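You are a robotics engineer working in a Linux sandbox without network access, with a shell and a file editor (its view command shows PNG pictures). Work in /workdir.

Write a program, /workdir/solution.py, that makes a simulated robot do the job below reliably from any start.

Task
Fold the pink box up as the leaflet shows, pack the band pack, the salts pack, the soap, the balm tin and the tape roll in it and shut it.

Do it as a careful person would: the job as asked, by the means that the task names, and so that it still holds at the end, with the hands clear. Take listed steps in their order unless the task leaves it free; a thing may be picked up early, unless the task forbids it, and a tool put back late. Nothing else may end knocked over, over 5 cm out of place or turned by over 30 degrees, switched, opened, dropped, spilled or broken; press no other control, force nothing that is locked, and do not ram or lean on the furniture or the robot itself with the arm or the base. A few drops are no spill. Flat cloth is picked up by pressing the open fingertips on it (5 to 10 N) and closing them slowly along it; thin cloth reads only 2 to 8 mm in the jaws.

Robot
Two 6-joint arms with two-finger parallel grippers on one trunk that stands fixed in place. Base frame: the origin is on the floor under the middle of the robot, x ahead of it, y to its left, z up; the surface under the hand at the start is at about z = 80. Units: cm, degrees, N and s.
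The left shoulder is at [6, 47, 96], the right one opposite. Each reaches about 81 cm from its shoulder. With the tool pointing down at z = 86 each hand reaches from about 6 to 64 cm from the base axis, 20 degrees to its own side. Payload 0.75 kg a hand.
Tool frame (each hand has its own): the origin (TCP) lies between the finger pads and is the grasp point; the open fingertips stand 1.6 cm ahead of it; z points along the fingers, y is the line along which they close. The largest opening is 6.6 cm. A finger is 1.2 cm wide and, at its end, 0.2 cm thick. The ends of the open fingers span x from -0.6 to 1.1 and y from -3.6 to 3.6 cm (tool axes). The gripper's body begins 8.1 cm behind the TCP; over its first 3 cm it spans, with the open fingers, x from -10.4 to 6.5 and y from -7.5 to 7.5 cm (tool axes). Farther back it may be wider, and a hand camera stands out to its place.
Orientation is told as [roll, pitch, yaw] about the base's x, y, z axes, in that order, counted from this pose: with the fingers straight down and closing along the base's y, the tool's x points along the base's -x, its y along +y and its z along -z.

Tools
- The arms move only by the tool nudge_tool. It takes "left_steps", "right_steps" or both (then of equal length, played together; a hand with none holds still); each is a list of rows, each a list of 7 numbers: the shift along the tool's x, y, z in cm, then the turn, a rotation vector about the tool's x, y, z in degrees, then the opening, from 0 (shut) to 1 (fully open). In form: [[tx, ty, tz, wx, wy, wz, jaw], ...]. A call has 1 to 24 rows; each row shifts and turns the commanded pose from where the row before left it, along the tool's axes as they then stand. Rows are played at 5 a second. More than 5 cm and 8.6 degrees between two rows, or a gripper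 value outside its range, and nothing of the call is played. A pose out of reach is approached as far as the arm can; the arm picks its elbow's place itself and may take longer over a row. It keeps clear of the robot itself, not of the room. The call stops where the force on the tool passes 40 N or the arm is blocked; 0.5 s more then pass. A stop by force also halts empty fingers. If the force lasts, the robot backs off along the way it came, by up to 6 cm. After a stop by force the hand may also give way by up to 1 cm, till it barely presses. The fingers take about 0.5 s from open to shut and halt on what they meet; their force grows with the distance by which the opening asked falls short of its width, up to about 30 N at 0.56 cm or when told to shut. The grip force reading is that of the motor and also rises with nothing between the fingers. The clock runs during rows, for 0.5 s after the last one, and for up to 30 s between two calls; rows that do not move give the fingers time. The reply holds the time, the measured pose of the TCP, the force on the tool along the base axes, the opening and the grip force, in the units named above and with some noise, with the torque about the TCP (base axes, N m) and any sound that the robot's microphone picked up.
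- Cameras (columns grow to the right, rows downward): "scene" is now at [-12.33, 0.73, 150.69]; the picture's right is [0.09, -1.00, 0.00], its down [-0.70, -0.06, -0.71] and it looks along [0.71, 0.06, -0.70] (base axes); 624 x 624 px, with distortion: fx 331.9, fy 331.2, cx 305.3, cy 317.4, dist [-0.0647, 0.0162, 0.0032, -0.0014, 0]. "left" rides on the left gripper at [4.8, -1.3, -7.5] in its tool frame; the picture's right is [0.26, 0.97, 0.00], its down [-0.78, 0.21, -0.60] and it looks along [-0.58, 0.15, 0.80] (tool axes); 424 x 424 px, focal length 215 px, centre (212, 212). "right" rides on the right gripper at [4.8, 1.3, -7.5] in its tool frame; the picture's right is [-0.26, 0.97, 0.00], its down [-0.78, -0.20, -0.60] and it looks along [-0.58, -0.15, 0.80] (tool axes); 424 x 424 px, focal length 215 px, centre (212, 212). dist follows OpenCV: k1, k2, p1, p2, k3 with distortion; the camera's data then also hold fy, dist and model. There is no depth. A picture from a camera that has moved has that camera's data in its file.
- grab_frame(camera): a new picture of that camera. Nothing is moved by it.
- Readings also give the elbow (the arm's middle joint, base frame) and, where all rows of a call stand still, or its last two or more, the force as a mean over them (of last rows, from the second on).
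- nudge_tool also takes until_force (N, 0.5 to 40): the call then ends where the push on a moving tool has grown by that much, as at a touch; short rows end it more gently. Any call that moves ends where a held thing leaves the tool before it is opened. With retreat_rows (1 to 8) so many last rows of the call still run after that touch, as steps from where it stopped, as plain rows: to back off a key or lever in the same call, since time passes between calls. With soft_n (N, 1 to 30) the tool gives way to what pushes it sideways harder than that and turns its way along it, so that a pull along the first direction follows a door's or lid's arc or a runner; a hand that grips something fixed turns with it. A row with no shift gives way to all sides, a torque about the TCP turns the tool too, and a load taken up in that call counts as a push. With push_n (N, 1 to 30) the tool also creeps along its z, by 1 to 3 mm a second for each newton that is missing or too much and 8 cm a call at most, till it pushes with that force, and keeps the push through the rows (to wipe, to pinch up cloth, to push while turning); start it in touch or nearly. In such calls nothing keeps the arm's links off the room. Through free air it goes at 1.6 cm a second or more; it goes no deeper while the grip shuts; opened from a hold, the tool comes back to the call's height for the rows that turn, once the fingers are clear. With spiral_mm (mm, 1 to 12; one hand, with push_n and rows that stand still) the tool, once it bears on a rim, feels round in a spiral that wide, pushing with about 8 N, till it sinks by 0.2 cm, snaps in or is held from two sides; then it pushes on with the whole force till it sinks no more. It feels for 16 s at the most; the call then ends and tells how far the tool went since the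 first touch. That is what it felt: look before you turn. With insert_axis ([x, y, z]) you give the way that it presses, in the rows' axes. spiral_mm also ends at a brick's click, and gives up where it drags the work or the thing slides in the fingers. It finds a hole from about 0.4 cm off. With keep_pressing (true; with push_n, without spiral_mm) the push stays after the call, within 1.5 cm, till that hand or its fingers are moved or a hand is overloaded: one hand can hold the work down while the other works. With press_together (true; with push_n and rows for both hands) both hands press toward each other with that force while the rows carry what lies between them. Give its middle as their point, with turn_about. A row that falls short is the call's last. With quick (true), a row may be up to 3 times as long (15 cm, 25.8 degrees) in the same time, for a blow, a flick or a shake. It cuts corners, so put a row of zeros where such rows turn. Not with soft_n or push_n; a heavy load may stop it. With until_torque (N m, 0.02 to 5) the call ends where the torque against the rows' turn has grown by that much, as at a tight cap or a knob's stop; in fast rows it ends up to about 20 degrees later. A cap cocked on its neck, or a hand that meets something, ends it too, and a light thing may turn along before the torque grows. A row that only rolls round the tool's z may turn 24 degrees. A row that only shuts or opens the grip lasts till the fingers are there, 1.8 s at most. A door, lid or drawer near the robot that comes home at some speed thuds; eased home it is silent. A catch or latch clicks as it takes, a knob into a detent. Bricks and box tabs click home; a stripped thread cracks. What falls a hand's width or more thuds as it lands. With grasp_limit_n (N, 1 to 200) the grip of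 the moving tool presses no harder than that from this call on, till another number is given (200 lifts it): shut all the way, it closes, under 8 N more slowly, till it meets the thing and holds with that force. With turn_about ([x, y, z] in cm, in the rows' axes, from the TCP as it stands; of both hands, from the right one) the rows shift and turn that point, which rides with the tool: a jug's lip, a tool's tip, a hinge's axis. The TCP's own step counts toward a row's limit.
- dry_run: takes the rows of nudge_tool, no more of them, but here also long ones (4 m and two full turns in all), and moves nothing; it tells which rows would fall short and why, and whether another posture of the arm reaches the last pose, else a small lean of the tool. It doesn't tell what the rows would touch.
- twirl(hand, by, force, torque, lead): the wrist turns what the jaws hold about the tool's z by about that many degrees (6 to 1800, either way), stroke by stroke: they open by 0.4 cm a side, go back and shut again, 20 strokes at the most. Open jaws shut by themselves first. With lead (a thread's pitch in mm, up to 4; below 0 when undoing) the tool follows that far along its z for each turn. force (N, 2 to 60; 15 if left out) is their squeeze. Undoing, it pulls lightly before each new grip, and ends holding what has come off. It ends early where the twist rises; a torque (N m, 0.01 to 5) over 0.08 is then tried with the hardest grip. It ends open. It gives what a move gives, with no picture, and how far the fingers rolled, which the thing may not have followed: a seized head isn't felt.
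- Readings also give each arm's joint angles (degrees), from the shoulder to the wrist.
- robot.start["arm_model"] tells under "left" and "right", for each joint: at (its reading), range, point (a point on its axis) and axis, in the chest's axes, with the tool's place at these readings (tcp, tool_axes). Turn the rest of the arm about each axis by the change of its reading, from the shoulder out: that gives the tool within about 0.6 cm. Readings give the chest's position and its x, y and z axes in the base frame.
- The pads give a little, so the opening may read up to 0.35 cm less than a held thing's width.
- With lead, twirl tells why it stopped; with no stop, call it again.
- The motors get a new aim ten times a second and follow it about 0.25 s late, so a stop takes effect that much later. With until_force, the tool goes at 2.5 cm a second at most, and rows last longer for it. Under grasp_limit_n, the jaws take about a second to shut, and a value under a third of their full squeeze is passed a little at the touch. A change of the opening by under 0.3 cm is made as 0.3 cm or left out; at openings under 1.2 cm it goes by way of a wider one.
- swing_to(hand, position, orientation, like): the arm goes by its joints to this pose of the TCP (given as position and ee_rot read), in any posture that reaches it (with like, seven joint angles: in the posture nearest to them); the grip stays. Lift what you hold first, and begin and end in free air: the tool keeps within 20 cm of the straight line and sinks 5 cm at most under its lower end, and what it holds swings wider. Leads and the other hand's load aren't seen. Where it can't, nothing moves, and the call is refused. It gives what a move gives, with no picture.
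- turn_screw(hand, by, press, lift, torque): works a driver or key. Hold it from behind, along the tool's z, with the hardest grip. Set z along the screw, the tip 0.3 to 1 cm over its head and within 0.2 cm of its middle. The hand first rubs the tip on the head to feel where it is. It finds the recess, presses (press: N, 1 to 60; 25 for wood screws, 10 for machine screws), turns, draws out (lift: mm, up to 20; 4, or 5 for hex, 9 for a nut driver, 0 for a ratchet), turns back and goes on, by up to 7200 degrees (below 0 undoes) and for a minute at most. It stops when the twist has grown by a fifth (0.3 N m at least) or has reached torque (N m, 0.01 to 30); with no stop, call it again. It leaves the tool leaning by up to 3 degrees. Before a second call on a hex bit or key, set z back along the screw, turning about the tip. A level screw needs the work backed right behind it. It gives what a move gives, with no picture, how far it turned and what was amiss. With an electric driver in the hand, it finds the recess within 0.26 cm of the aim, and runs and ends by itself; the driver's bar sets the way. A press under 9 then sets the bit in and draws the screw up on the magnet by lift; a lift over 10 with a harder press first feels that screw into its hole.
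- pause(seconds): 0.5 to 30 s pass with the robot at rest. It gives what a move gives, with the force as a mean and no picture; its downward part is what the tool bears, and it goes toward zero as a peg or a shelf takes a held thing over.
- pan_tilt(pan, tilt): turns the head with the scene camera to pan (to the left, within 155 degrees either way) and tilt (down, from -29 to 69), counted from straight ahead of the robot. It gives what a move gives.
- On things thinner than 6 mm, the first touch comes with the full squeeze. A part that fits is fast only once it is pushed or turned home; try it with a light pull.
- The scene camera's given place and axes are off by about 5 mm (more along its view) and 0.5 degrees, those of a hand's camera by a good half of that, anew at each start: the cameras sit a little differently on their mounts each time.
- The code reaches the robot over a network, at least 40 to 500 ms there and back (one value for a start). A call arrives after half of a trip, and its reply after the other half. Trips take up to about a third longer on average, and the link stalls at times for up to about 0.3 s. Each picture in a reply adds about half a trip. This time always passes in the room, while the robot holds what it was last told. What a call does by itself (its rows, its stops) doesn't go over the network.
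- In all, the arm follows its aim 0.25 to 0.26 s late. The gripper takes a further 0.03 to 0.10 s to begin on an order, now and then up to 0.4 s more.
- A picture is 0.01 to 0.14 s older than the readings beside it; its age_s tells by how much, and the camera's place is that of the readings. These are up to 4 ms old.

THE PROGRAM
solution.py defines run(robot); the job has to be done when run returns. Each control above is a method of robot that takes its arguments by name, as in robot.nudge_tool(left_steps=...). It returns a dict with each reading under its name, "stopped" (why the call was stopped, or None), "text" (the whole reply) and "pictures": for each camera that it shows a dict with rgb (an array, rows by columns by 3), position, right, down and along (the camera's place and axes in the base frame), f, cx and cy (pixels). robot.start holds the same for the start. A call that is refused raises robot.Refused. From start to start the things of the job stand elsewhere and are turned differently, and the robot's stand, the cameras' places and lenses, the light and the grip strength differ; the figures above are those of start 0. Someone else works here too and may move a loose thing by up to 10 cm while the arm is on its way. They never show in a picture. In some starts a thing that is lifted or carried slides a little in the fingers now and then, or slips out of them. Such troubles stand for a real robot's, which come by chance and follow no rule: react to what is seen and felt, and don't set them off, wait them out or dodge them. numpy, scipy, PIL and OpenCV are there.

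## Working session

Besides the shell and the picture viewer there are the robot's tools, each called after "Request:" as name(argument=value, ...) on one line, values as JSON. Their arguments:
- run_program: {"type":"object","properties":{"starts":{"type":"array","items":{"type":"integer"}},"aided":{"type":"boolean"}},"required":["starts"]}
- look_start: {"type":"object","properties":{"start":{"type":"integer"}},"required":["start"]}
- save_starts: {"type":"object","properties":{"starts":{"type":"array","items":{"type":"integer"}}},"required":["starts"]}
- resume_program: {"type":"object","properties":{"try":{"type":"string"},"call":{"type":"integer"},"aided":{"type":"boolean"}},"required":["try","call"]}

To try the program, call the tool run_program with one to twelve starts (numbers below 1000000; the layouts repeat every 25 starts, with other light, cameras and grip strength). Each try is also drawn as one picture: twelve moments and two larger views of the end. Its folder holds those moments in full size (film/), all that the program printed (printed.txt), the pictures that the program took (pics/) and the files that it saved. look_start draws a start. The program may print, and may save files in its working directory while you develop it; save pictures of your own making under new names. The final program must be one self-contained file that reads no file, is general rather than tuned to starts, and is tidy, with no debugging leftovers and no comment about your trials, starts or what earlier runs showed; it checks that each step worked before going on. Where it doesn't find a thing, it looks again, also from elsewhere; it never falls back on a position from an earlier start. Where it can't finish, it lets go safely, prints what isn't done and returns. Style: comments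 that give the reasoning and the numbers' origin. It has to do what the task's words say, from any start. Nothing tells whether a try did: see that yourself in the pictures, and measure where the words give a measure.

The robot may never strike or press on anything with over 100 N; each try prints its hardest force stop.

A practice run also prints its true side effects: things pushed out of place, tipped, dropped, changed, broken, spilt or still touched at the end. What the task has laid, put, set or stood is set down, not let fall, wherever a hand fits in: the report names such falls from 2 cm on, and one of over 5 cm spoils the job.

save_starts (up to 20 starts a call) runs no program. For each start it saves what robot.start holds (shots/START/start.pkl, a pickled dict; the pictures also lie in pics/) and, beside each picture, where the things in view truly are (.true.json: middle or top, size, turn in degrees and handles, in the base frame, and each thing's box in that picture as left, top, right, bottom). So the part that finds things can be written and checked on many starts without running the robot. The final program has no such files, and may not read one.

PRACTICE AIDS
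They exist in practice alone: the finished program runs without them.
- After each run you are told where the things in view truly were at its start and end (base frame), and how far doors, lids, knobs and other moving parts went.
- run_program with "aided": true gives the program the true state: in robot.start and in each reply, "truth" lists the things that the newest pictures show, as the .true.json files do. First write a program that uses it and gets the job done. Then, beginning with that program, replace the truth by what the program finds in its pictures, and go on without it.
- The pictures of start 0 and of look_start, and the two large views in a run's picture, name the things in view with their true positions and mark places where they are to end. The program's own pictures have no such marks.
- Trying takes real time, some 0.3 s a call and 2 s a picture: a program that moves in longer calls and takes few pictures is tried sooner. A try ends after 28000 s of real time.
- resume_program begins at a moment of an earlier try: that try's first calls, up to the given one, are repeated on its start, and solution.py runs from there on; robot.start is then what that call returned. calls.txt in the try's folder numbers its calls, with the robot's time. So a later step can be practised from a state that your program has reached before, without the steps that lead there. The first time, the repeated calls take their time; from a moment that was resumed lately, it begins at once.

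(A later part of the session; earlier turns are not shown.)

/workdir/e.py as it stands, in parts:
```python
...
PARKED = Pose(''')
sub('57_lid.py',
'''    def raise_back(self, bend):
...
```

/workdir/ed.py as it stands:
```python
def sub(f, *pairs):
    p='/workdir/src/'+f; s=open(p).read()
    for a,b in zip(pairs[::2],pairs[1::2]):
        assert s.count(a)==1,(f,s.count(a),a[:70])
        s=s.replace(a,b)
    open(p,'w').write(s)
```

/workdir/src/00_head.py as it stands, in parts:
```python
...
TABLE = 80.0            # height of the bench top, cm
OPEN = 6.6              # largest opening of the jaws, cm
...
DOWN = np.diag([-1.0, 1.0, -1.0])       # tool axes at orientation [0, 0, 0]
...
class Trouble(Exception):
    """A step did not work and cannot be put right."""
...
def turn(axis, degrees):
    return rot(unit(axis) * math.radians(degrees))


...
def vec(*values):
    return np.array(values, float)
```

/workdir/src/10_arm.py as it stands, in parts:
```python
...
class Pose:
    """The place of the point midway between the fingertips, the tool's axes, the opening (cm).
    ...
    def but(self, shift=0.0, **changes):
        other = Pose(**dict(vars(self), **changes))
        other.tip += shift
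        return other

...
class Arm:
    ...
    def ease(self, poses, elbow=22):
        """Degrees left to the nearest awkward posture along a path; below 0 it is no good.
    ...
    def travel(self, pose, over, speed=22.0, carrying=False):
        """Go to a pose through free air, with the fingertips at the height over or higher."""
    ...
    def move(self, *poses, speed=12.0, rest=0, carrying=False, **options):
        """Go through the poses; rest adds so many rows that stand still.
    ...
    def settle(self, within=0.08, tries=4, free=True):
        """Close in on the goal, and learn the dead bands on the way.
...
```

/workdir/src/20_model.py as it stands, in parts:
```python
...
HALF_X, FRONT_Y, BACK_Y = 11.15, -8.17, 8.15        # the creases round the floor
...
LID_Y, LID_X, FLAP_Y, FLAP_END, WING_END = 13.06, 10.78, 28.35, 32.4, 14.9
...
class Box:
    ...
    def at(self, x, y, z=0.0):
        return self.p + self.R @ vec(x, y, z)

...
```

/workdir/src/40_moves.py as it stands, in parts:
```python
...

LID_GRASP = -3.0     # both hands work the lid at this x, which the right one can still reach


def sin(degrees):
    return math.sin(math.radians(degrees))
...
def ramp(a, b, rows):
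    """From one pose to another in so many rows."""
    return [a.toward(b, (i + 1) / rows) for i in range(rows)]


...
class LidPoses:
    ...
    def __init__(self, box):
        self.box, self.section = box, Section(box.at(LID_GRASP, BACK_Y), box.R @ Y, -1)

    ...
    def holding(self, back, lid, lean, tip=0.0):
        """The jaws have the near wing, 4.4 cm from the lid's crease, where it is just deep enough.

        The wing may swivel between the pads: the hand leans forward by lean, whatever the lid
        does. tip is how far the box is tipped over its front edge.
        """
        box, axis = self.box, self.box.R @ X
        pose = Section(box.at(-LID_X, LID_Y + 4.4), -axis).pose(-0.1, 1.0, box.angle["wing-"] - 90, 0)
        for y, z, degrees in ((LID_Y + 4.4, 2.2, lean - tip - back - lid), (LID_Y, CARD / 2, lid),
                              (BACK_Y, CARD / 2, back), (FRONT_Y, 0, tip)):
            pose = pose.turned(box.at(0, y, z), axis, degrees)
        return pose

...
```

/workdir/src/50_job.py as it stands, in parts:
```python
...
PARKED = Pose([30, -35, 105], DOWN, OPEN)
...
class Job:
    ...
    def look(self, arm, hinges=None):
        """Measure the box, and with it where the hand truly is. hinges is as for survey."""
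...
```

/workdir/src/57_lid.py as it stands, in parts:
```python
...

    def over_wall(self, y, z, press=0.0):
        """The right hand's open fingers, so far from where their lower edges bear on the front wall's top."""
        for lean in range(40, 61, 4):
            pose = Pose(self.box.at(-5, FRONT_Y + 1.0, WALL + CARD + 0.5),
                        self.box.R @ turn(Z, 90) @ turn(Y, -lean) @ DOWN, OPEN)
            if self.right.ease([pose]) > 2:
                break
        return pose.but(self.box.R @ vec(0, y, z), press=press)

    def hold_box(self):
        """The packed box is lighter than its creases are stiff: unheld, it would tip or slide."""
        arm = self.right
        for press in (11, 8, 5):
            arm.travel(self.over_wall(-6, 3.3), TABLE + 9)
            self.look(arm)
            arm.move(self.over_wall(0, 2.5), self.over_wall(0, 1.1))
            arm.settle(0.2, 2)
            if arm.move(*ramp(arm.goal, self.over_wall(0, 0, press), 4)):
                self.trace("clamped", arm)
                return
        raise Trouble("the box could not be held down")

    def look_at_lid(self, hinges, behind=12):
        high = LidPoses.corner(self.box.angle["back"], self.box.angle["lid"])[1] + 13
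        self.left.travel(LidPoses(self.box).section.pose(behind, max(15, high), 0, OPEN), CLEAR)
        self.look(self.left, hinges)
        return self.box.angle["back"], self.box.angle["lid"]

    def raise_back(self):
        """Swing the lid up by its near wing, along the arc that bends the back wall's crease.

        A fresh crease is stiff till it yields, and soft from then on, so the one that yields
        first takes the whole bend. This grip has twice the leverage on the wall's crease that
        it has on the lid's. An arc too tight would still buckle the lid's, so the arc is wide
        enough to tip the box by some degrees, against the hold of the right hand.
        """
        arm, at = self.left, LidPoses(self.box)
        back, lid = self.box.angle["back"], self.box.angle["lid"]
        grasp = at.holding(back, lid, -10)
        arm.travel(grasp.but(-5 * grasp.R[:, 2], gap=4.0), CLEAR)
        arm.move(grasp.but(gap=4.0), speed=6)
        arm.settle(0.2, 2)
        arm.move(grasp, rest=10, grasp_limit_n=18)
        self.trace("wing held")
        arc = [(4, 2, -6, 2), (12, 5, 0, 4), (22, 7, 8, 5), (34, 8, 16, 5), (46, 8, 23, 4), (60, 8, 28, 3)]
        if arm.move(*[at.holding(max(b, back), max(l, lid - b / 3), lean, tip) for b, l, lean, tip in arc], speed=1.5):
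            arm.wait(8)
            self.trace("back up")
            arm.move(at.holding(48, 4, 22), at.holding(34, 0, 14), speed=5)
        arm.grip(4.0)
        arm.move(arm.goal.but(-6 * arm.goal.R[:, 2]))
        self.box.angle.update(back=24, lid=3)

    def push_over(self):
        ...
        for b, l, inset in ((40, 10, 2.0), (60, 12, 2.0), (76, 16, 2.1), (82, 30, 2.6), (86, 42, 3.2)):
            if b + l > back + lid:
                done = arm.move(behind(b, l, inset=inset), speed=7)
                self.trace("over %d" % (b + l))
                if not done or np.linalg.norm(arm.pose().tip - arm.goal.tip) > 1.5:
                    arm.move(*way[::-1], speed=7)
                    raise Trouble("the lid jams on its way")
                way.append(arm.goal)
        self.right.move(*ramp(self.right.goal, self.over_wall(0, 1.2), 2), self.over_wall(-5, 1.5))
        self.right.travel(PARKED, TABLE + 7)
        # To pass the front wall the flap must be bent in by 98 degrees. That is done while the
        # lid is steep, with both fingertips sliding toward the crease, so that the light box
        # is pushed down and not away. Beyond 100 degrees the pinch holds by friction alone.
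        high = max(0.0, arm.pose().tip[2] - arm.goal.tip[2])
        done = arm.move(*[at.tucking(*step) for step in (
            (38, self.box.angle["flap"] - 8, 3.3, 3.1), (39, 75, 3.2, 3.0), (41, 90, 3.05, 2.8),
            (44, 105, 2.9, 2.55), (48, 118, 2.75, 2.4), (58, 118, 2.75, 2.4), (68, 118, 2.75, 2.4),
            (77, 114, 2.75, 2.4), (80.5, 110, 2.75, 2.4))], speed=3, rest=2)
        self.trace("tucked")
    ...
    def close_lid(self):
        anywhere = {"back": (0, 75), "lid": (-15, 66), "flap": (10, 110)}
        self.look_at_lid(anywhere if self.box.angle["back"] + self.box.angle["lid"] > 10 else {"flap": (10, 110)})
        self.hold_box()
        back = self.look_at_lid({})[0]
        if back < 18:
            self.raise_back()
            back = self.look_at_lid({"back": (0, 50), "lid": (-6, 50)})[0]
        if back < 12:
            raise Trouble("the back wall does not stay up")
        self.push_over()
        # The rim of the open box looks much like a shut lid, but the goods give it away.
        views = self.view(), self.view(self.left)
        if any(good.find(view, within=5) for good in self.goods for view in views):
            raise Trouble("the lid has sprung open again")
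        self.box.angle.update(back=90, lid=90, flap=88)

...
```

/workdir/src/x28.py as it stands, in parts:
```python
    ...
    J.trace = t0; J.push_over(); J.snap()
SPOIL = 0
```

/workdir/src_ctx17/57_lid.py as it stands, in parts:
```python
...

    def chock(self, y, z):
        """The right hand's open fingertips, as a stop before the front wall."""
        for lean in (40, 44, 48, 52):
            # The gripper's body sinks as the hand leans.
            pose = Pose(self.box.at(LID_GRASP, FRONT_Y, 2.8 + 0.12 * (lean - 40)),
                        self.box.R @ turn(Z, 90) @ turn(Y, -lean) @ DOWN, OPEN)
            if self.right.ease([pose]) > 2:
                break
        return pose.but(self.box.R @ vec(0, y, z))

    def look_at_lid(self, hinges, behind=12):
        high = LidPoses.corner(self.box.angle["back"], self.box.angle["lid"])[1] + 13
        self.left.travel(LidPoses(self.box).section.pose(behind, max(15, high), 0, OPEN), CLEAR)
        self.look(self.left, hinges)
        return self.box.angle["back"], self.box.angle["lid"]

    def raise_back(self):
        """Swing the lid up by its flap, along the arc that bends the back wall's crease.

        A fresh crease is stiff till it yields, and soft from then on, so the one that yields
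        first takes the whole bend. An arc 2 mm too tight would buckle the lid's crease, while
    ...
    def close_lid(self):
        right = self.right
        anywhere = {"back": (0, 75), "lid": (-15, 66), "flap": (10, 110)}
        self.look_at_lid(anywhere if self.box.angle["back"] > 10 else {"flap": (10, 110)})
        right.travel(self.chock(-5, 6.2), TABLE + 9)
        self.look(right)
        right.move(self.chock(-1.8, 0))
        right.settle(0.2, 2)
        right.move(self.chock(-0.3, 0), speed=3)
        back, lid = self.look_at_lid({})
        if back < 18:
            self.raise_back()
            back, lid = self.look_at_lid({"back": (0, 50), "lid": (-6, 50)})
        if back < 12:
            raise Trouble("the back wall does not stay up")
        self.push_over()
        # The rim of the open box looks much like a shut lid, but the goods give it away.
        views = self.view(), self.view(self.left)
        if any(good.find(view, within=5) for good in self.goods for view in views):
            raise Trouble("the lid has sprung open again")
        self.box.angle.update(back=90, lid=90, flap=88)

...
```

View /workdir/runs/105_start504/sheet.png

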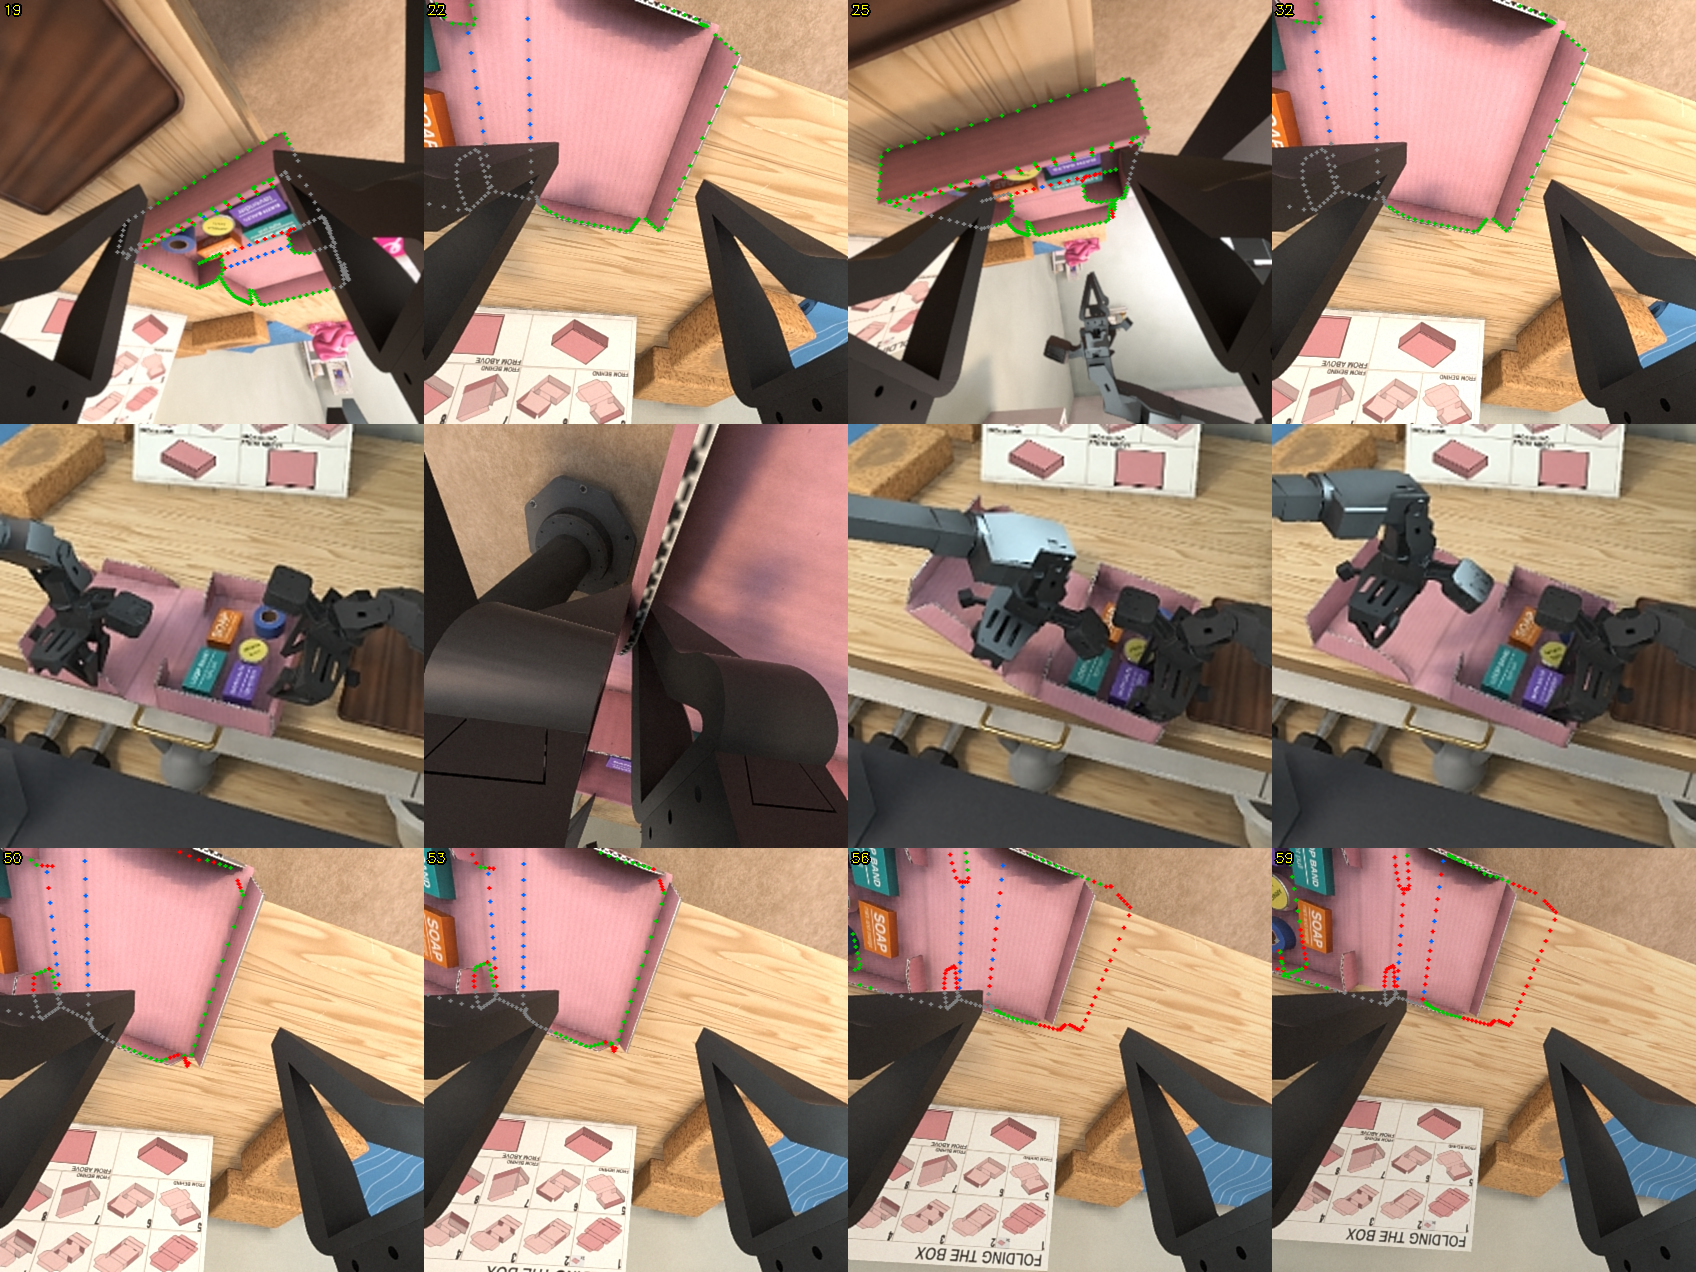

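```bash
cd /workdir; python3 - <<'E'
from ed import sub
s=open('src/57_lid.py').read()
a=s.index('    def over_wall'); b=s.index('    def look_at_lid')
s=s[:a]+'''    def chock(self, y, z):
        """The right hand's open fingertips, as a stop high up before the front wall."""
        for lean in (40, 44, 48, 52):
            # The gripper's body sinks as the hand leans.
            pose = Pose(self.box.at(LID_GRASP - 3, FRONT_Y, 3.4 + 0.06 * (lean - 40)),
                        self.box.R @ turn(Z, 90) @ turn(Y, -lean) @ DOWN, OPEN)
            if self.right.ease([pose]) > 2:
                break
        return pose.but(self.box.R @ vec(0, y, z))

    def back_box(self):
        """The packed box is lighter than its creases are stiff: unbacked, it would slide away."""
        arm = self.right
        arm.travel(self.chock(-5, 5.6), TABLE + 9)
        self.look(arm)
        arm.move(self.chock(-1.8, 0))
        arm.settle(0.2, 2)
        arm.move(self.chock(-0.3, 0), speed=3)

'''+s[b:]
open('src/57_lid.py','w').write(s)
sub('57_lid.py', '''        self.right.move(*ramp(self.right.goal, self.over_wall(0, 1.2), 2), self.over_wall(-5, 1.5))
        self.right.travel(PARKED, TABLE + 7)
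''','''        self.right.move(self.chock(-4, 1.0))
        self.right.travel(PARKED, TABLE + 6)
''', 'self.hold_box()', 'self.back_box()',
 'arc = [(4, 2, -6, 2), (12, 5, 0, 4), (22, 7, 8, 5), (34, 8, 16, 5), (46, 8, 23, 4), (60, 8, 28, 3)]',
 'arc = [(4, 2, -8, 1), (12, 5, -3, 2), (22, 7, 5, 3), (34, 8, 14, 3), (48, 8, 22, 3), (64, 8, 30, 2)]')
E
sed -i 's/hold_box/back_box/' src/x28.py; sh mk.sh x28
```

```text
(no output)
```

Request:
resume_program(try="097_start504", call=691, aided=true)

```text
start 504: the program ran to its end; ended at 1352 s after 69 calls; force stops 0; side effects: none; picture: runs/106_start504/film.png
truly, at the start (base frame, cm): pink box middle [51.1, 28.3, 80.1], turned -13.0 degrees; band pack middle [52.9, 1.3, 81.5], turned -87.0 degrees; pink box inside top [51.1, 28.5, 80.3], turned -13.0 degrees; salts pack middle [45.5, 1.4, 81.6], turned -94.0 degrees; soap middle [38.2, 1.3, 81.3], turned -88.0 degrees; balm tin middle [49.4, -8.6, 81.3], turned -90.0 degrees; tape roll middle [40.9, -8.6, 81.6], turned -90.0 degrees; dark goods tray middle [45.4, -3.4, 80.5], turned -90.0 degrees; pink box left front ear middle [35.4, 20.9, 80.1], turned to -0.0 degrees (shut 90.0, open 0.0); pink box left side middle [37.8, 31.3, 80.1], turned to 0.0 degrees (shut 90.0, open 0.0); pink box front wall middle [48.7, 17.9, 80.1], turned to -0.0 degrees (shut 90.0, open 0.0); pink box wall top middle [48.1, 15.2, 80.1], turned to -0.0 degrees (shut 90.0, open 0.0); pink box inner wall middle [47.5, 12.6, 80.1], turned to -0.0 degrees (shut 90.0, open 0.0); add key middle [63.1, -5.5, 85.9], slid to -0.0 (shut 0.0, open 0.2); start key middle [63.1, -9.5, 85.9], slid to -0.0 (shut 0.0, open 0.2); pink box left back ear middle [40.2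, 41.6, 80.1], turned to 0.0 degrees (shut 90.0, open 0.0)
truly, at the end (base frame, cm): pink box middle [40.3, 21.3, 80.1], turned 1.0 degrees; band pack middle [35.5, 24.7, 81.4], turned 0.0 degrees; pink box inside top [40.3, 21.5, 80.3], turned 1.0 degrees; salts pack middle [34.9, 19.0, 81.5], turned 1.0 degrees; soap middle [43.8, 24.8, 81.2], turned 1.0 degrees; balm tin middle [40.7, 19.4, 81.2], turned -45.0 degrees; tape roll middle [46.9, 18.9, 81.5], turned -37.0 degrees; pink box wall top middle [40.4, 13.5, 85.0], turned to 91.8 degrees (shut 90.0, open 0.0); pink box lid middle [40.3, 22.1, 84.7], turned to 94.8 degrees (shut 90.0, open 0.0); pink box front wall middle [40.4, 13.2, 82.6], turned to 89.4 degrees (shut 90.0, open 0.0); pink box lid flap middle [40.4, 14.3, 82.4], turned to 84.8 degrees (shut 90.0, open 0.0); pink box left lid wing middle [29.8, 21.7, 82.8], turned to 96.6 degrees (shut 90.0, open 0.0); pink box left side middle [29.1, 21.2, 82.6], turned to 89.7 degrees (shut 90.0, open 0.0); pink box right lid wing middle [50.7, 22.0, 82.8], turned to 98.4 degrees (shut 90.0, open 0.0); pink box back wall middle [40.1, 29.6, 82.6], turned to 87.6 degrees (shut 90.0, open 0.0); pink box left back ear middle [31.7, 29.1, 82.6], turned to 89.5 degrees (shut 90.0, open 0.0)
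truly, parts that move: pink box left front ear turns from 90 (shut) to 0 (open) degrees: -0 at the start, -0 to 89.6 on the way, 89.6 at the end; pink box left side turns from 90 (shut) to 0 (open) degrees: 0 at the start, 0 to 91.6 on the way, 89.7 at the end; pink box front wall turns from 90 (shut) to 0 (open) degrees: -0 at the start, -0 to 90.3 on the way, 89.4 at the end; pink box wall top turns from 90 (shut) to 0 (open) degrees: -0 at the start, -0 to 91.8 on the way, 91.8 at the end; pink box inner wall turns from 90 (shut) to 0 (open) degrees: -0 at the start, -0 to 87.5 on the way, 87.4 at the end; add key slides from 0 (shut) to 2 (open) mm: -0 at the start, -0 to -0 on the way, -0 at the end; start key slides from 0 (shut) to 2 (open) mm: -0 at the start, -0 to -0 on the way, -0 at the end; pink box left back ear turns from 90 (shut) to 0 (open) degrees: 0 at the start, 0 to 91.8 on the way, 89.5 at the end
```

```bash
cd /workdir; cat runs/106_start504/printed.txt | cut -c1-220 | grep -v '^ *$' | tail -n +9 | grep -v ^snap
```

```text
look 25 r s255/270 h145/186 box [40.3 22.2] -0.4 ([0.  0.2])  | ERR 
look 32 l s203/216 h69/76 box [40.2 22.5] -1.2 ([-0.1  0.2])  | ERR 
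   wing held err [-0. -0. -0.] w0.2/0.0 gf 16.9 F [7 0 0] [40.3, 22.3] 
wing held ([40.3, 22.3, 80.1], -1.0, 0) back=0.0 lid=0.0 flap=67.7 back ear-=80.5 w 0.21 err [-0. -0. -0.]
   back up err [0.4 0.5 0.2] w0.2/0.0 gf 18.4 F [-6 10 -1] [40.9, 22.1] wing-=94 backE-=88 side-=89 back=63
back up ([40.9, 22.1, 80.4], 1.0, 1) back=63.3 lid=0.9 flap=67.7 back ear-=87.7 w 0.23 err [0.4 0.5 0.2]
after ([40.5, 22.3, 80.1], -1.0, 0) back=25.6 lid=-0.6 flap=67.7 back ear-=87.7 w 4.03 err [-0.1 -0.1  0.1]
look 50 l s192/218 h66/79 box [40.4 22.5] -1.1 ([-0.1  0.2]) lid=-1 back=27 | ERR backE-=-7
(np.float64(26.77197489733716), np.float64(-0.8521969400362138))
   over 50 err [-0.  -0.1 -0. ] w6.6/6.6 gf 0.1 F [ 8  4 -5] [40.5, 22.3] lid=3 side-=89 backE-=88 back=46
   over 72 err [-0.   0.1  0. ] w6.6/6.6 gf 0.0 F [ 9  5 -3] [40.5, 22.2] lid=7 side-=89 backE-=88 back=63
   over 92 err [0.  0.1 0.1] w6.6/6.6 gf 0.0 F [10  3 -1] [40.5, 22.2] lid=8 side-=89 backE-=89 back=82
   over 112 err [0.  0.4 0. ] w6.6/6.6 gf 0.1 F [ 1  2 -5] [40.5, 22.2] lid=16 side-=89 backE-=90 back=91
   over 128 err [ 0.1  0.3 -0. ] w6.6/6.6 gf 0.1 F [-7  5 -1] [40.5, 22.2] lid=35 side-=89 back=91 backE-=92
   tucked err [0.2 0.1 0.1] w3.2/3.2 gf 3.5 F [-8 11  1] [40.5, 22.1] flap=117 lid=81 side-=89 back=89 backE-=92
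   released err [0.1 0.1 0.1] w3.5/3.5 gf 0.1 F [  9 -10   0] [40.4, 22.2] flap=91 lid=88 side-=89 back=87 backE-=91
   down err [0.1 0.  0.2] w5.4/5.5 gf 0.0 F [ 9 -9 -1] [40.3, 21.3] flap=88 lid=91 side-=89 back=87 backE-=89
   pressed err [-0.1  0.1 -0.3] w5.4/5.5 gf 0.1 F [ 1 -1  5] [40.3, 21.3] flap=85 lid=95 side-=90 back=88 backE-=90
```

```bash
cd /workdir; python3 - <<'E'
from ed import sub
sub('57_lid.py', 'at.holding(max(b, back), max(l, lid - b / 3), lean, tip)', 'at.holding(max(b, back), l, lean, tip)')
E
sed -i 's/^SPOIL = 0/SPOIL = 1/' src/x28.py; sh mk.sh x28
```

```text
(no output)
```

Request:
resume_program(try="097_start504", call=691, aided=true)

```text
start 504: the program ran to its end; ended at 1405 s after 100 calls; force stops 0; side effects: none; picture: runs/107_start504/film.png
truly, at the start (base frame, cm): pink box middle [51.1, 28.3, 80.1], turned -13.0 degrees; band pack middle [52.9, 1.3, 81.5], turned -87.0 degrees; pink box inside top [51.1, 28.5, 80.3], turned -13.0 degrees; salts pack middle [45.5, 1.4, 81.6], turned -94.0 degrees; soap middle [38.2, 1.3, 81.3], turned -88.0 degrees; balm tin middle [49.4, -8.6, 81.3], turned -90.0 degrees; tape roll middle [40.9, -8.6, 81.6], turned -90.0 degrees; dark goods tray middle [45.4, -3.4, 80.5], turned -90.0 degrees; pink box left front ear middle [35.4, 20.9, 80.1], turned to -0.0 degrees (shut 90.0, open 0.0); pink box left side middle [37.8, 31.3, 80.1], turned to 0.0 degrees (shut 90.0, open 0.0); pink box front wall middle [48.7, 17.9, 80.1], turned to -0.0 degrees (shut 90.0, open 0.0); pink box wall top middle [48.1, 15.2, 80.1], turned to -0.0 degrees (shut 90.0, open 0.0); pink box inner wall middle [47.5, 12.6, 80.1], turned to -0.0 degrees (shut 90.0, open 0.0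); add key middle [63.1, -5.5, 85.9], slid to -0.0 (shut 0.0, open 0.2); start key middle [63.1, -9.5, 85.9], slid to -0.0 (shut 0.0, open 0.2); pink box left back ear middle [40.2, 41.6, 80.1], turned to 0.0 degrees (shut 90.0, open 0.0)
truly, at the end (base frame, cm): pink box middle [39.4, 23.1, 80.1], turned -2.0 degrees; band pack middle [34.7, 26.6, 81.4], turned -2.0 degrees; pink box inside top [39.4, 23.2, 80.3], turned -2.0 degrees; salts pack middle [34.0, 21.0, 81.5], turned -1.0 degrees; soap middle [43.2, 26.3, 81.2], turned -2.0 degrees; balm tin middle [39.8, 21.1, 81.2], turned -48.0 degrees; tape roll middle [46.0, 20.3, 81.5], turned -40.0 degrees; pink box wall top middle [39.2, 15.2, 85.0], turned to 91.8 degrees (shut 90.0, open 0.0); pink box front wall middle [39.2, 14.9, 82.6], turned to 89.4 degrees (shut 90.0, open 0.0); pink box left side middle [28.3, 23.4, 82.6], turned to 89.3 degrees (shut 90.0, open 0.0); pink box left back ear middle [31.2, 31.1, 82.6], turned to 91.4 degrees (shut 90.0, open 0.0); pink box right side middle [50.6, 22.7, 82.6], turned to 89.4 degrees (shut 90.0, open 0.0); pink box right back ear middle [48.1, 30.4, 82.6], turned to 94.9 degrees (shut 90.0, open 0.0); pink box back wall middle [39.7, 33.7, 80.5], turned to 7.3 degrees (shut 90.0, open 0.0); pink box left lid wing middle [29.5, 41.2, 87.4], turned to 97.0 degrees (shut 90.0, open 0.0); pink box lid middle [40.0, 41.9, 85.8], turned to 33.2 degrees (shut 90.0, open 0.0)
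truly, parts that move: pink box left front ear turns from 90 (shut) to 0 (open) degrees: -0 at the start, -0 to 89.6 on the way, 89.6 at the end; pink box left side turns from 90 (shut) to 0 (open) degrees: 0 at the start, 0 to 91.6 on the way, 89.3 at the end; pink box front wall turns from 90 (shut) to 0 (open) degrees: -0 at the start, -0 to 89.5 on the way, 89.4 at the end; pink box wall top turns from 90 (shut) to 0 (open) degrees: -0 at the start, -0 to 91.8 on the way, 91.8 at the end; pink box inner wall turns from 90 (shut) to 0 (open) degrees: -0 at the start, -0 to 87.5 on the way, 87.4 at the end; add key slides from 0 (shut) to 2 (open) mm: -0 at the start, -0 to -0 on the way, -0 at the end; start key slides from 0 (shut) to 2 (open) mm: -0 at the start, -0 to -0 on the way, -0 at the end; pink box left back ear turns from 90 (shut) to 0 (open) degrees: 0 at the start, 0 to 91.4 on the way, 91.4 at the end
```

```bash
cd /workdir; cat runs/107_start504/printed.txt | cut -c1-220 | grep -v '^ *$' | tail -n +9 | grep -v ^snap
```

```text
look 25 r s254/270 h151/189 box [40.4 22.2] -0.4 ([0.1 0.2])  | ERR 
look 32 l s198/215 h69/77 box [40.2 22.5] -1.0 ([-0.1  0.2])  | ERR 
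spoilt ([40.3, 22.2, 80.1], -1.0, 0) back=11.4 lid=58.2 flap=77.3 back ear-=81.1 w 0.23 err [0.3 0.  0.2]
look 53 l s256/280 h63/78 box [40.1 22.9] -1.1 ([-0.1  0.2]) flap=69 lid=23 back=3 | ERR 
look 56 r s245/263 h149/207 box [40.2 22.9] -0.9 ([-0.   0.2])  | ERR 
look 62 l s204/218 h64/77 box [40.1 23.3] -1.6 ([0.  0.2])  | ERR 
   wing held err [ 0. -0.  0.] w0.3/0.0 gf 19.4 F [8 0 0] [40.1, 23.1] lid=27 side-=90 back=0 flap=67
wing held ([40.1, 23.1, 80.2], -2.0, 0) back=0.0 lid=27.0 flap=66.7 back ear-=81.1 w 0.29 err [ 0. -0.  0.]
   back up err [0.5 0.6 0.2] w0.2/0.0 gf 17.6 F [-6 10  0] [40.7, 23.1] wing-=93 backE-=83 side-=89 lid=55 back=29
back up ([40.7, 23.1, 81.4], 0.0, 6) back=28.6 lid=55.2 back ear-=83.3 w 0.23 err [0.5 0.6 0.2]
after ([39.8, 24.5, 80.1], -5.0, 0) back=7.0 lid=25.1 back ear-=84.1 w 4.05 err [ 0.  -0.2  0.1]
look 80 l s223/240 h60/87 box [39.8 24.7] -4.8 ([-0.   0.2]) lid=22 back=10 | ERR 
(np.float64(9.774913329685965), np.float64(21.85168013838526))
   over 50 err [ 0.1 -0.1  0.3] w6.4/6.6 gf 0.3 F [ 8  5 -5] [39.8, 24.5] flap=67 lid=41 side-=89 back=18
   over 72 err [0.2 0.1 0.3] w6.4/6.6 gf 0.7 F [ 9  5 -3] [39.8, 24.5] flap=67 lid=57 side-=89 backE-=84
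   over 92 err [0.2 0.1 0.3] w6.4/6.6 gf 0.0 F [ 9  4 -1] [39.4, 23.0] side-=89 lid=66 backE-=84
   over 112 err [0.2 0.3 0.4] w6.4/6.6 gf 0.0 F [ 1  2 -4] [39.4, 23.0] flap=75 side-=89 lid=82 backE-=84
   over 128 err [ 0.2  0.2 -0. ] w6.4/6.6 gf 0.0 F [-8  3 -2] [39.4, 23.1] side-=89 backE-=91 back=7
   tucked err [0.5 0.1 0. ] w3.1/3.2 gf 0.1 F [-6 11  1] [39.4, 23.1] side-=89 backE-=91 back=7 lid=33
   released err [ 0.3 -0.2  0.2] w3.4/3.5 gf 0.0 F [  8 -10  -2] [39.4, 23.1] side-=89 backE-=91 back=7 lid=33
   down err [ 0.4 -0.2  0.5] w5.5/5.5 gf 0.0 F [ 9 -7 -2] [39.4, 23.1] side-=89 backE-=91 back=7 lid=33
   pressed err [-0.1  0.2 -0.5] w5.5/5.5 gf 0.1 F [-1 -1  3] [39.4, 23.1] side-=89 backE-=91 back=7 lid=33
```

```bash
cd /workdir; python3 - <<'E'
from ed import sub
sub('57_lid.py', 'grasp_limit_n=18', 'grasp_limit_n=28')
sub('40_moves.py', '4.4 cm from', '3.8 cm from', 'LID_Y + 4.4), -axis).pose(-0.1, 1.0,', 'LID_Y + 3.8), -axis).pose(-0.1, 0.9,', '(LID_Y + 4.4, 2.2,', '(LID_Y + 3.8, 2.1,')
E
sh mk.sh x28
```

```text
(no output)
```

Request:
resume_program(try="097_start504", call=691, aided=true)

```text
start 504: the program ran to its end; ended at 1404 s after 100 calls; force stops 0; side effects: none; picture: runs/108_start504/film.png
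truly, at the start (base frame, cm): pink box middle [51.1, 28.3, 80.1], turned -13.0 degrees; band pack middle [52.9, 1.3, 81.5], turned -87.0 degrees; pink box inside top [51.1, 28.5, 80.3], turned -13.0 degrees; salts pack middle [45.5, 1.4, 81.6], turned -94.0 degrees; soap middle [38.2, 1.3, 81.3], turned -88.0 degrees; balm tin middle [49.4, -8.6, 81.3], turned -90.0 degrees; tape roll middle [40.9, -8.6, 81.6], turned -90.0 degrees; dark goods tray middle [45.4, -3.4, 80.5], turned -90.0 degrees; pink box left front ear middle [35.4, 20.9, 80.1], turned to -0.0 degrees (shut 90.0, open 0.0); pink box left side middle [37.8, 31.3, 80.1], turned to 0.0 degrees (shut 90.0, open 0.0); pink box front wall middle [48.7, 17.9, 80.1], turned to -0.0 degrees (shut 90.0, open 0.0); pink box wall top middle [48.1, 15.2, 80.1], turned to -0.0 degrees (shut 90.0, open 0.0); pink box inner wall middle [47.5, 12.6, 80.1], turned to -0.0 degrees (shut 90.0, open 0.0); add key middle [63.1, -5.5, 85.9], slid to -0.0 (shut 0.0, open 0.2); start key middle [63.1, -9.5, 85.9], slid to -0.0 (shut 0.0, open 0.2); pink box left back ear middle [40.2, 41.6, 80.1], turned to 0.0 degrees (shut 90.0, open 0.0)
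truly, at the end (base frame, cm): pink box middle [39.9, 21.7, 80.1], turned -1.0 degrees; band pack middle [35.9, 23.2, 81.4], turned 9.0 degrees; pink box inside top [39.9, 21.8, 80.3], turned -1.0 degrees; salts pack middle [34.3, 18.9, 81.5], turned 8.0 degrees; soap middle [43.1, 24.7, 81.2], turned -3.0 degrees; balm tin middle [40.0, 19.6, 81.2], turned -49.0 degrees; tape roll middle [46.3, 18.7, 81.5], turned -41.0 degrees; pink box lid flap middle [40.0, 29.0, 97.7], turned to 71.6 degrees (shut 90.0, open 0.0); pink box wall top middle [39.7, 13.8, 85.1], turned to 88.7 degrees (shut 90.0, open 0.0); pink box left lid wing middle [29.7, 30.9, 89.9], turned to 99.0 degrees (shut 90.0, open 0.0); pink box lid middle [40.1, 32.6, 90.0], turned to 73.7 degrees (shut 90.0, open 0.0); pink box front wall middle [39.7, 13.5, 82.6], turned to 89.4 degrees (shut 90.0, open 0.0); pink box right lid wing middle [50.5, 30.5, 89.9], turned to 98.9 degrees (shut 90.0, open 0.0); pink box left side middle [28.7, 21.9, 82.6], turned to 89.1 degrees (shut 90.0, open 0.0); pink box left back ear middle [31.5, 29.0, 82.6], turned to 103.5 degrees (shut 90.0, open 0.0); pink box right side middle [51.0, 21.4, 82.6], turned to 89.1 degrees (shut 90.0, open 0.0)
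truly, parts that move: pink box left front ear turns from 90 (shut) to 0 (open) degrees: -0 at the start, -0 to 89.6 on the way, 89.6 at the end; pink box left side turns from 90 (shut) to 0 (open) degrees: 0 at the start, 0 to 91.6 on the way, 89.1 at the end; pink box front wall turns from 90 (shut) to 0 (open) degrees: -0 at the start, -0 to 89.4 on the way, 89.4 at the end; pink box wall top turns from 90 (shut) to 0 (open) degrees: -0 at the start, -0 to 91.8 on the way, 88.7 at the end; pink box inner wall turns from 90 (shut) to 0 (open) degrees: -0 at the start, -0 to 87.5 on the way, 87.4 at the end; add key slides from 0 (shut) to 2 (open) mm: -0 at the start, -0 to -0 on the way, -0 at the end; start key slides from 0 (shut) to 2 (open) mm: -0 at the start, -0 to -0 on the way, -0 at the end; pink box left back ear turns from 90 (shut) to 0 (open) degrees: 0 at the start, 0 to 172 on the way, 103.5 at the end
```

```bash
cd /workdir; cat runs/108_start504/printed.txt | cut -c1-220 | grep -v '^ *$' | tail -n +9 | grep -v ^snap
```

```text
look 25 r s252/270 h150/188 box [40.4 22.2] -0.4 ([0.1 0.2])  | ERR 
look 32 l s202/216 h68/74 box [40.2 22.5] -1.2 ([-0.1  0.2])  | ERR 
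spoilt ([40.4, 22.3, 80.1], -1.0, 0) back=11.4 lid=58.0 flap=77.3 back ear-=81.1 w 0.23 err [0.3 0.  0.2]
look 53 l s259/280 h57/75 box [40.2 22.7] -0.9 ([-0.   0.3]) flap=69 lid=25 back=2 | ERR 
look 56 r s250/267 h149/205 box [40.3 22.7] -0.7 ([0.1 0.3])  | ERR 
look 63 l s205/221 h65/77 box [40.2 23. ] -1.2 ([-0.   0.2])  | ERR 
   wing held err [-0.   0.1 -0. ] w0.2/0.0 gf 33.8 F [-4  2  3] [40.0, 22.8] lid=27 back=-0
wing held ([40.0, 22.8, 80.1], -2.0, 0) back=-0.0 lid=27.3 flap=67.7 back ear-=81.1 w 0.25 err [-0.   0.1 -0. ]
   back up err [0.5 0.8 0.1] w0.2/0.0 gf 33.5 F [-5 11  0] [40.8, 22.6] wing-=93 backE-=85 side-=89 lid=41 back=36
back up ([40.8, 22.6, 81.1], 1.0, 4) back=36.5 lid=40.7 flap=67.7 back ear-=84.8 w 0.19 err [0.5 0.8 0.1]
after ([39.9, 23.5, 80.1], -4.0, 0) back=12.9 lid=27.3 flap=67.7 back ear-=85.5 w 4.01 err [-0.1 -0.1  0. ]
look 81 l s211/232 h74/91 box [39.8 23.7] -4.1 ([-0.1  0.2]) lid=22 back=17 | ERR 
(np.float64(17.032742102106635), np.float64(22.20169907265073))
   over 50 err [-0.  0. -0.] w6.4/6.6 gf 0.2 F [ 8  6 -5] [39.9, 23.5] lid=36 side-=89 backE-=86
   over 72 err [0.  0.1 0.1] w6.4/6.6 gf 0.6 F [ 9  4 -3] [39.9, 23.5] lid=51 side-=89 backE-=86
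   over 92 err [0.1 0.1 0.2] w6.4/6.6 gf 0.0 F [10  4 -2] [39.9, 23.5] lid=64 side-=89 backE-=86
   over 112 err [0.  0.4 0.2] w6.4/6.6 gf 0.1 F [ 0  3 -3] [40.0, 22.7] lid=76 side-=89 backE-=97
   over 128 err [0.2 0.3 0.1] w6.4/6.6 gf 0.0 F [-5  5  2] [40.0, 22.7] lid=80 side-=89 wing-=115 wing+=107 backE-=132 back=50
   tucked err [0.3 0.1 0.4] w3.3/3.2 gf 2.4 F [-8 11  5] [39.9, 21.5] flap=82 lid=119 side-=89 wing-=110 backE-=172 wing+=110
   released err [ 0.3 -0.1  0.9] w3.6/3.5 gf 1.7 F [ 7 -8  6] [39.9, 21.5] flap=72 lid=120 side-=89 wing-=117 backE-=172 wing+=117
   down err [ 0.4 -0.1  1.6] w5.5/5.5 gf 1.1 F [ 4 -2 11] [40.0, 21.4] flap=72 lid=120 side-=89 wing-=125 backE-=172 wing+=125
   pressed err [ 0.4 -0.5  1.4] w5.4/5.5 gf 0.0 F [ 2 -1 23] [40.0, 21.4] flap=72 top=89 lid=117 wing-=134 side-=89 backE-=172 wing+=134
```

```bash
cd /workdir; python3 - <<'E'
from ed import sub
sub('57_lid.py', 'grasp_limit_n=28', 'grasp_limit_n=22',
'''        first takes the whole bend. This grip has twice the leverage on the wall's crease that
        it has on the lid's. An arc too tight would still buckle the lid's, so the arc is wide
        enough to tip the box by some degrees, against the hold of the right hand.
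''','''        first takes the whole bend. A grip this near the lid's crease has little leverage on it,
        and a hand that turns less than the lid takes more off it by the pads' friction. The
        arc is wide enough to lift the box's back a little, so that the goods' weight helps too.
''', 'self.box.angle.update(back=24, lid=3)', 'self.box.angle["back"] = max(back, 26 - lid / 2)',
'''        back = self.look_at_lid({})[0]
        if back < 18:
            self.raise_back()
            back = self.look_at_lid({"back": (0, 50), "lid": (-6, 50)})[0]
        if back < 12:
            raise Trouble("the back wall does not stay up")
''','''        back, lid = self.look_at_lid({})
        # The back wall has to lead the lid, or the wings would come down on the back ears.
        if back < min(lid + 14, 30):
            self.raise_back()
            back, lid = self.look_at_lid({"back": (0, 50), "lid": (-6, 50)})
        if back < np.clip(lid, 12, 24):
            raise Trouble("the back wall does not stay up")
''', 'LID_GRASP - 3, FRONT_Y', '-6, FRONT_Y')
sub('40_moves.py', '.pose(-0.1, 0.9,', '.pose(-0.1, 1.0,', '''LID_GRASP = -3.0     # both hands work the lid at this x, which the right one can still reach


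''', '', 'box.at(LID_GRASP, BACK_Y)', 'box.at(-3, BACK_Y)')
sub('57_lid.py', 'if back < min(lid + 14, 30):', 'if back < np.clip(lid + 8, 18, 30):')
E
head -8 src/40_moves.py; sh mk.sh x20
```

```text
# ---------------------------------------------------------------- ways to fold a crease

def sin(degrees):
    return math.sin(math.radians(degrees))


def cos(degrees):
    return math.cos(math.radians(degrees))
```

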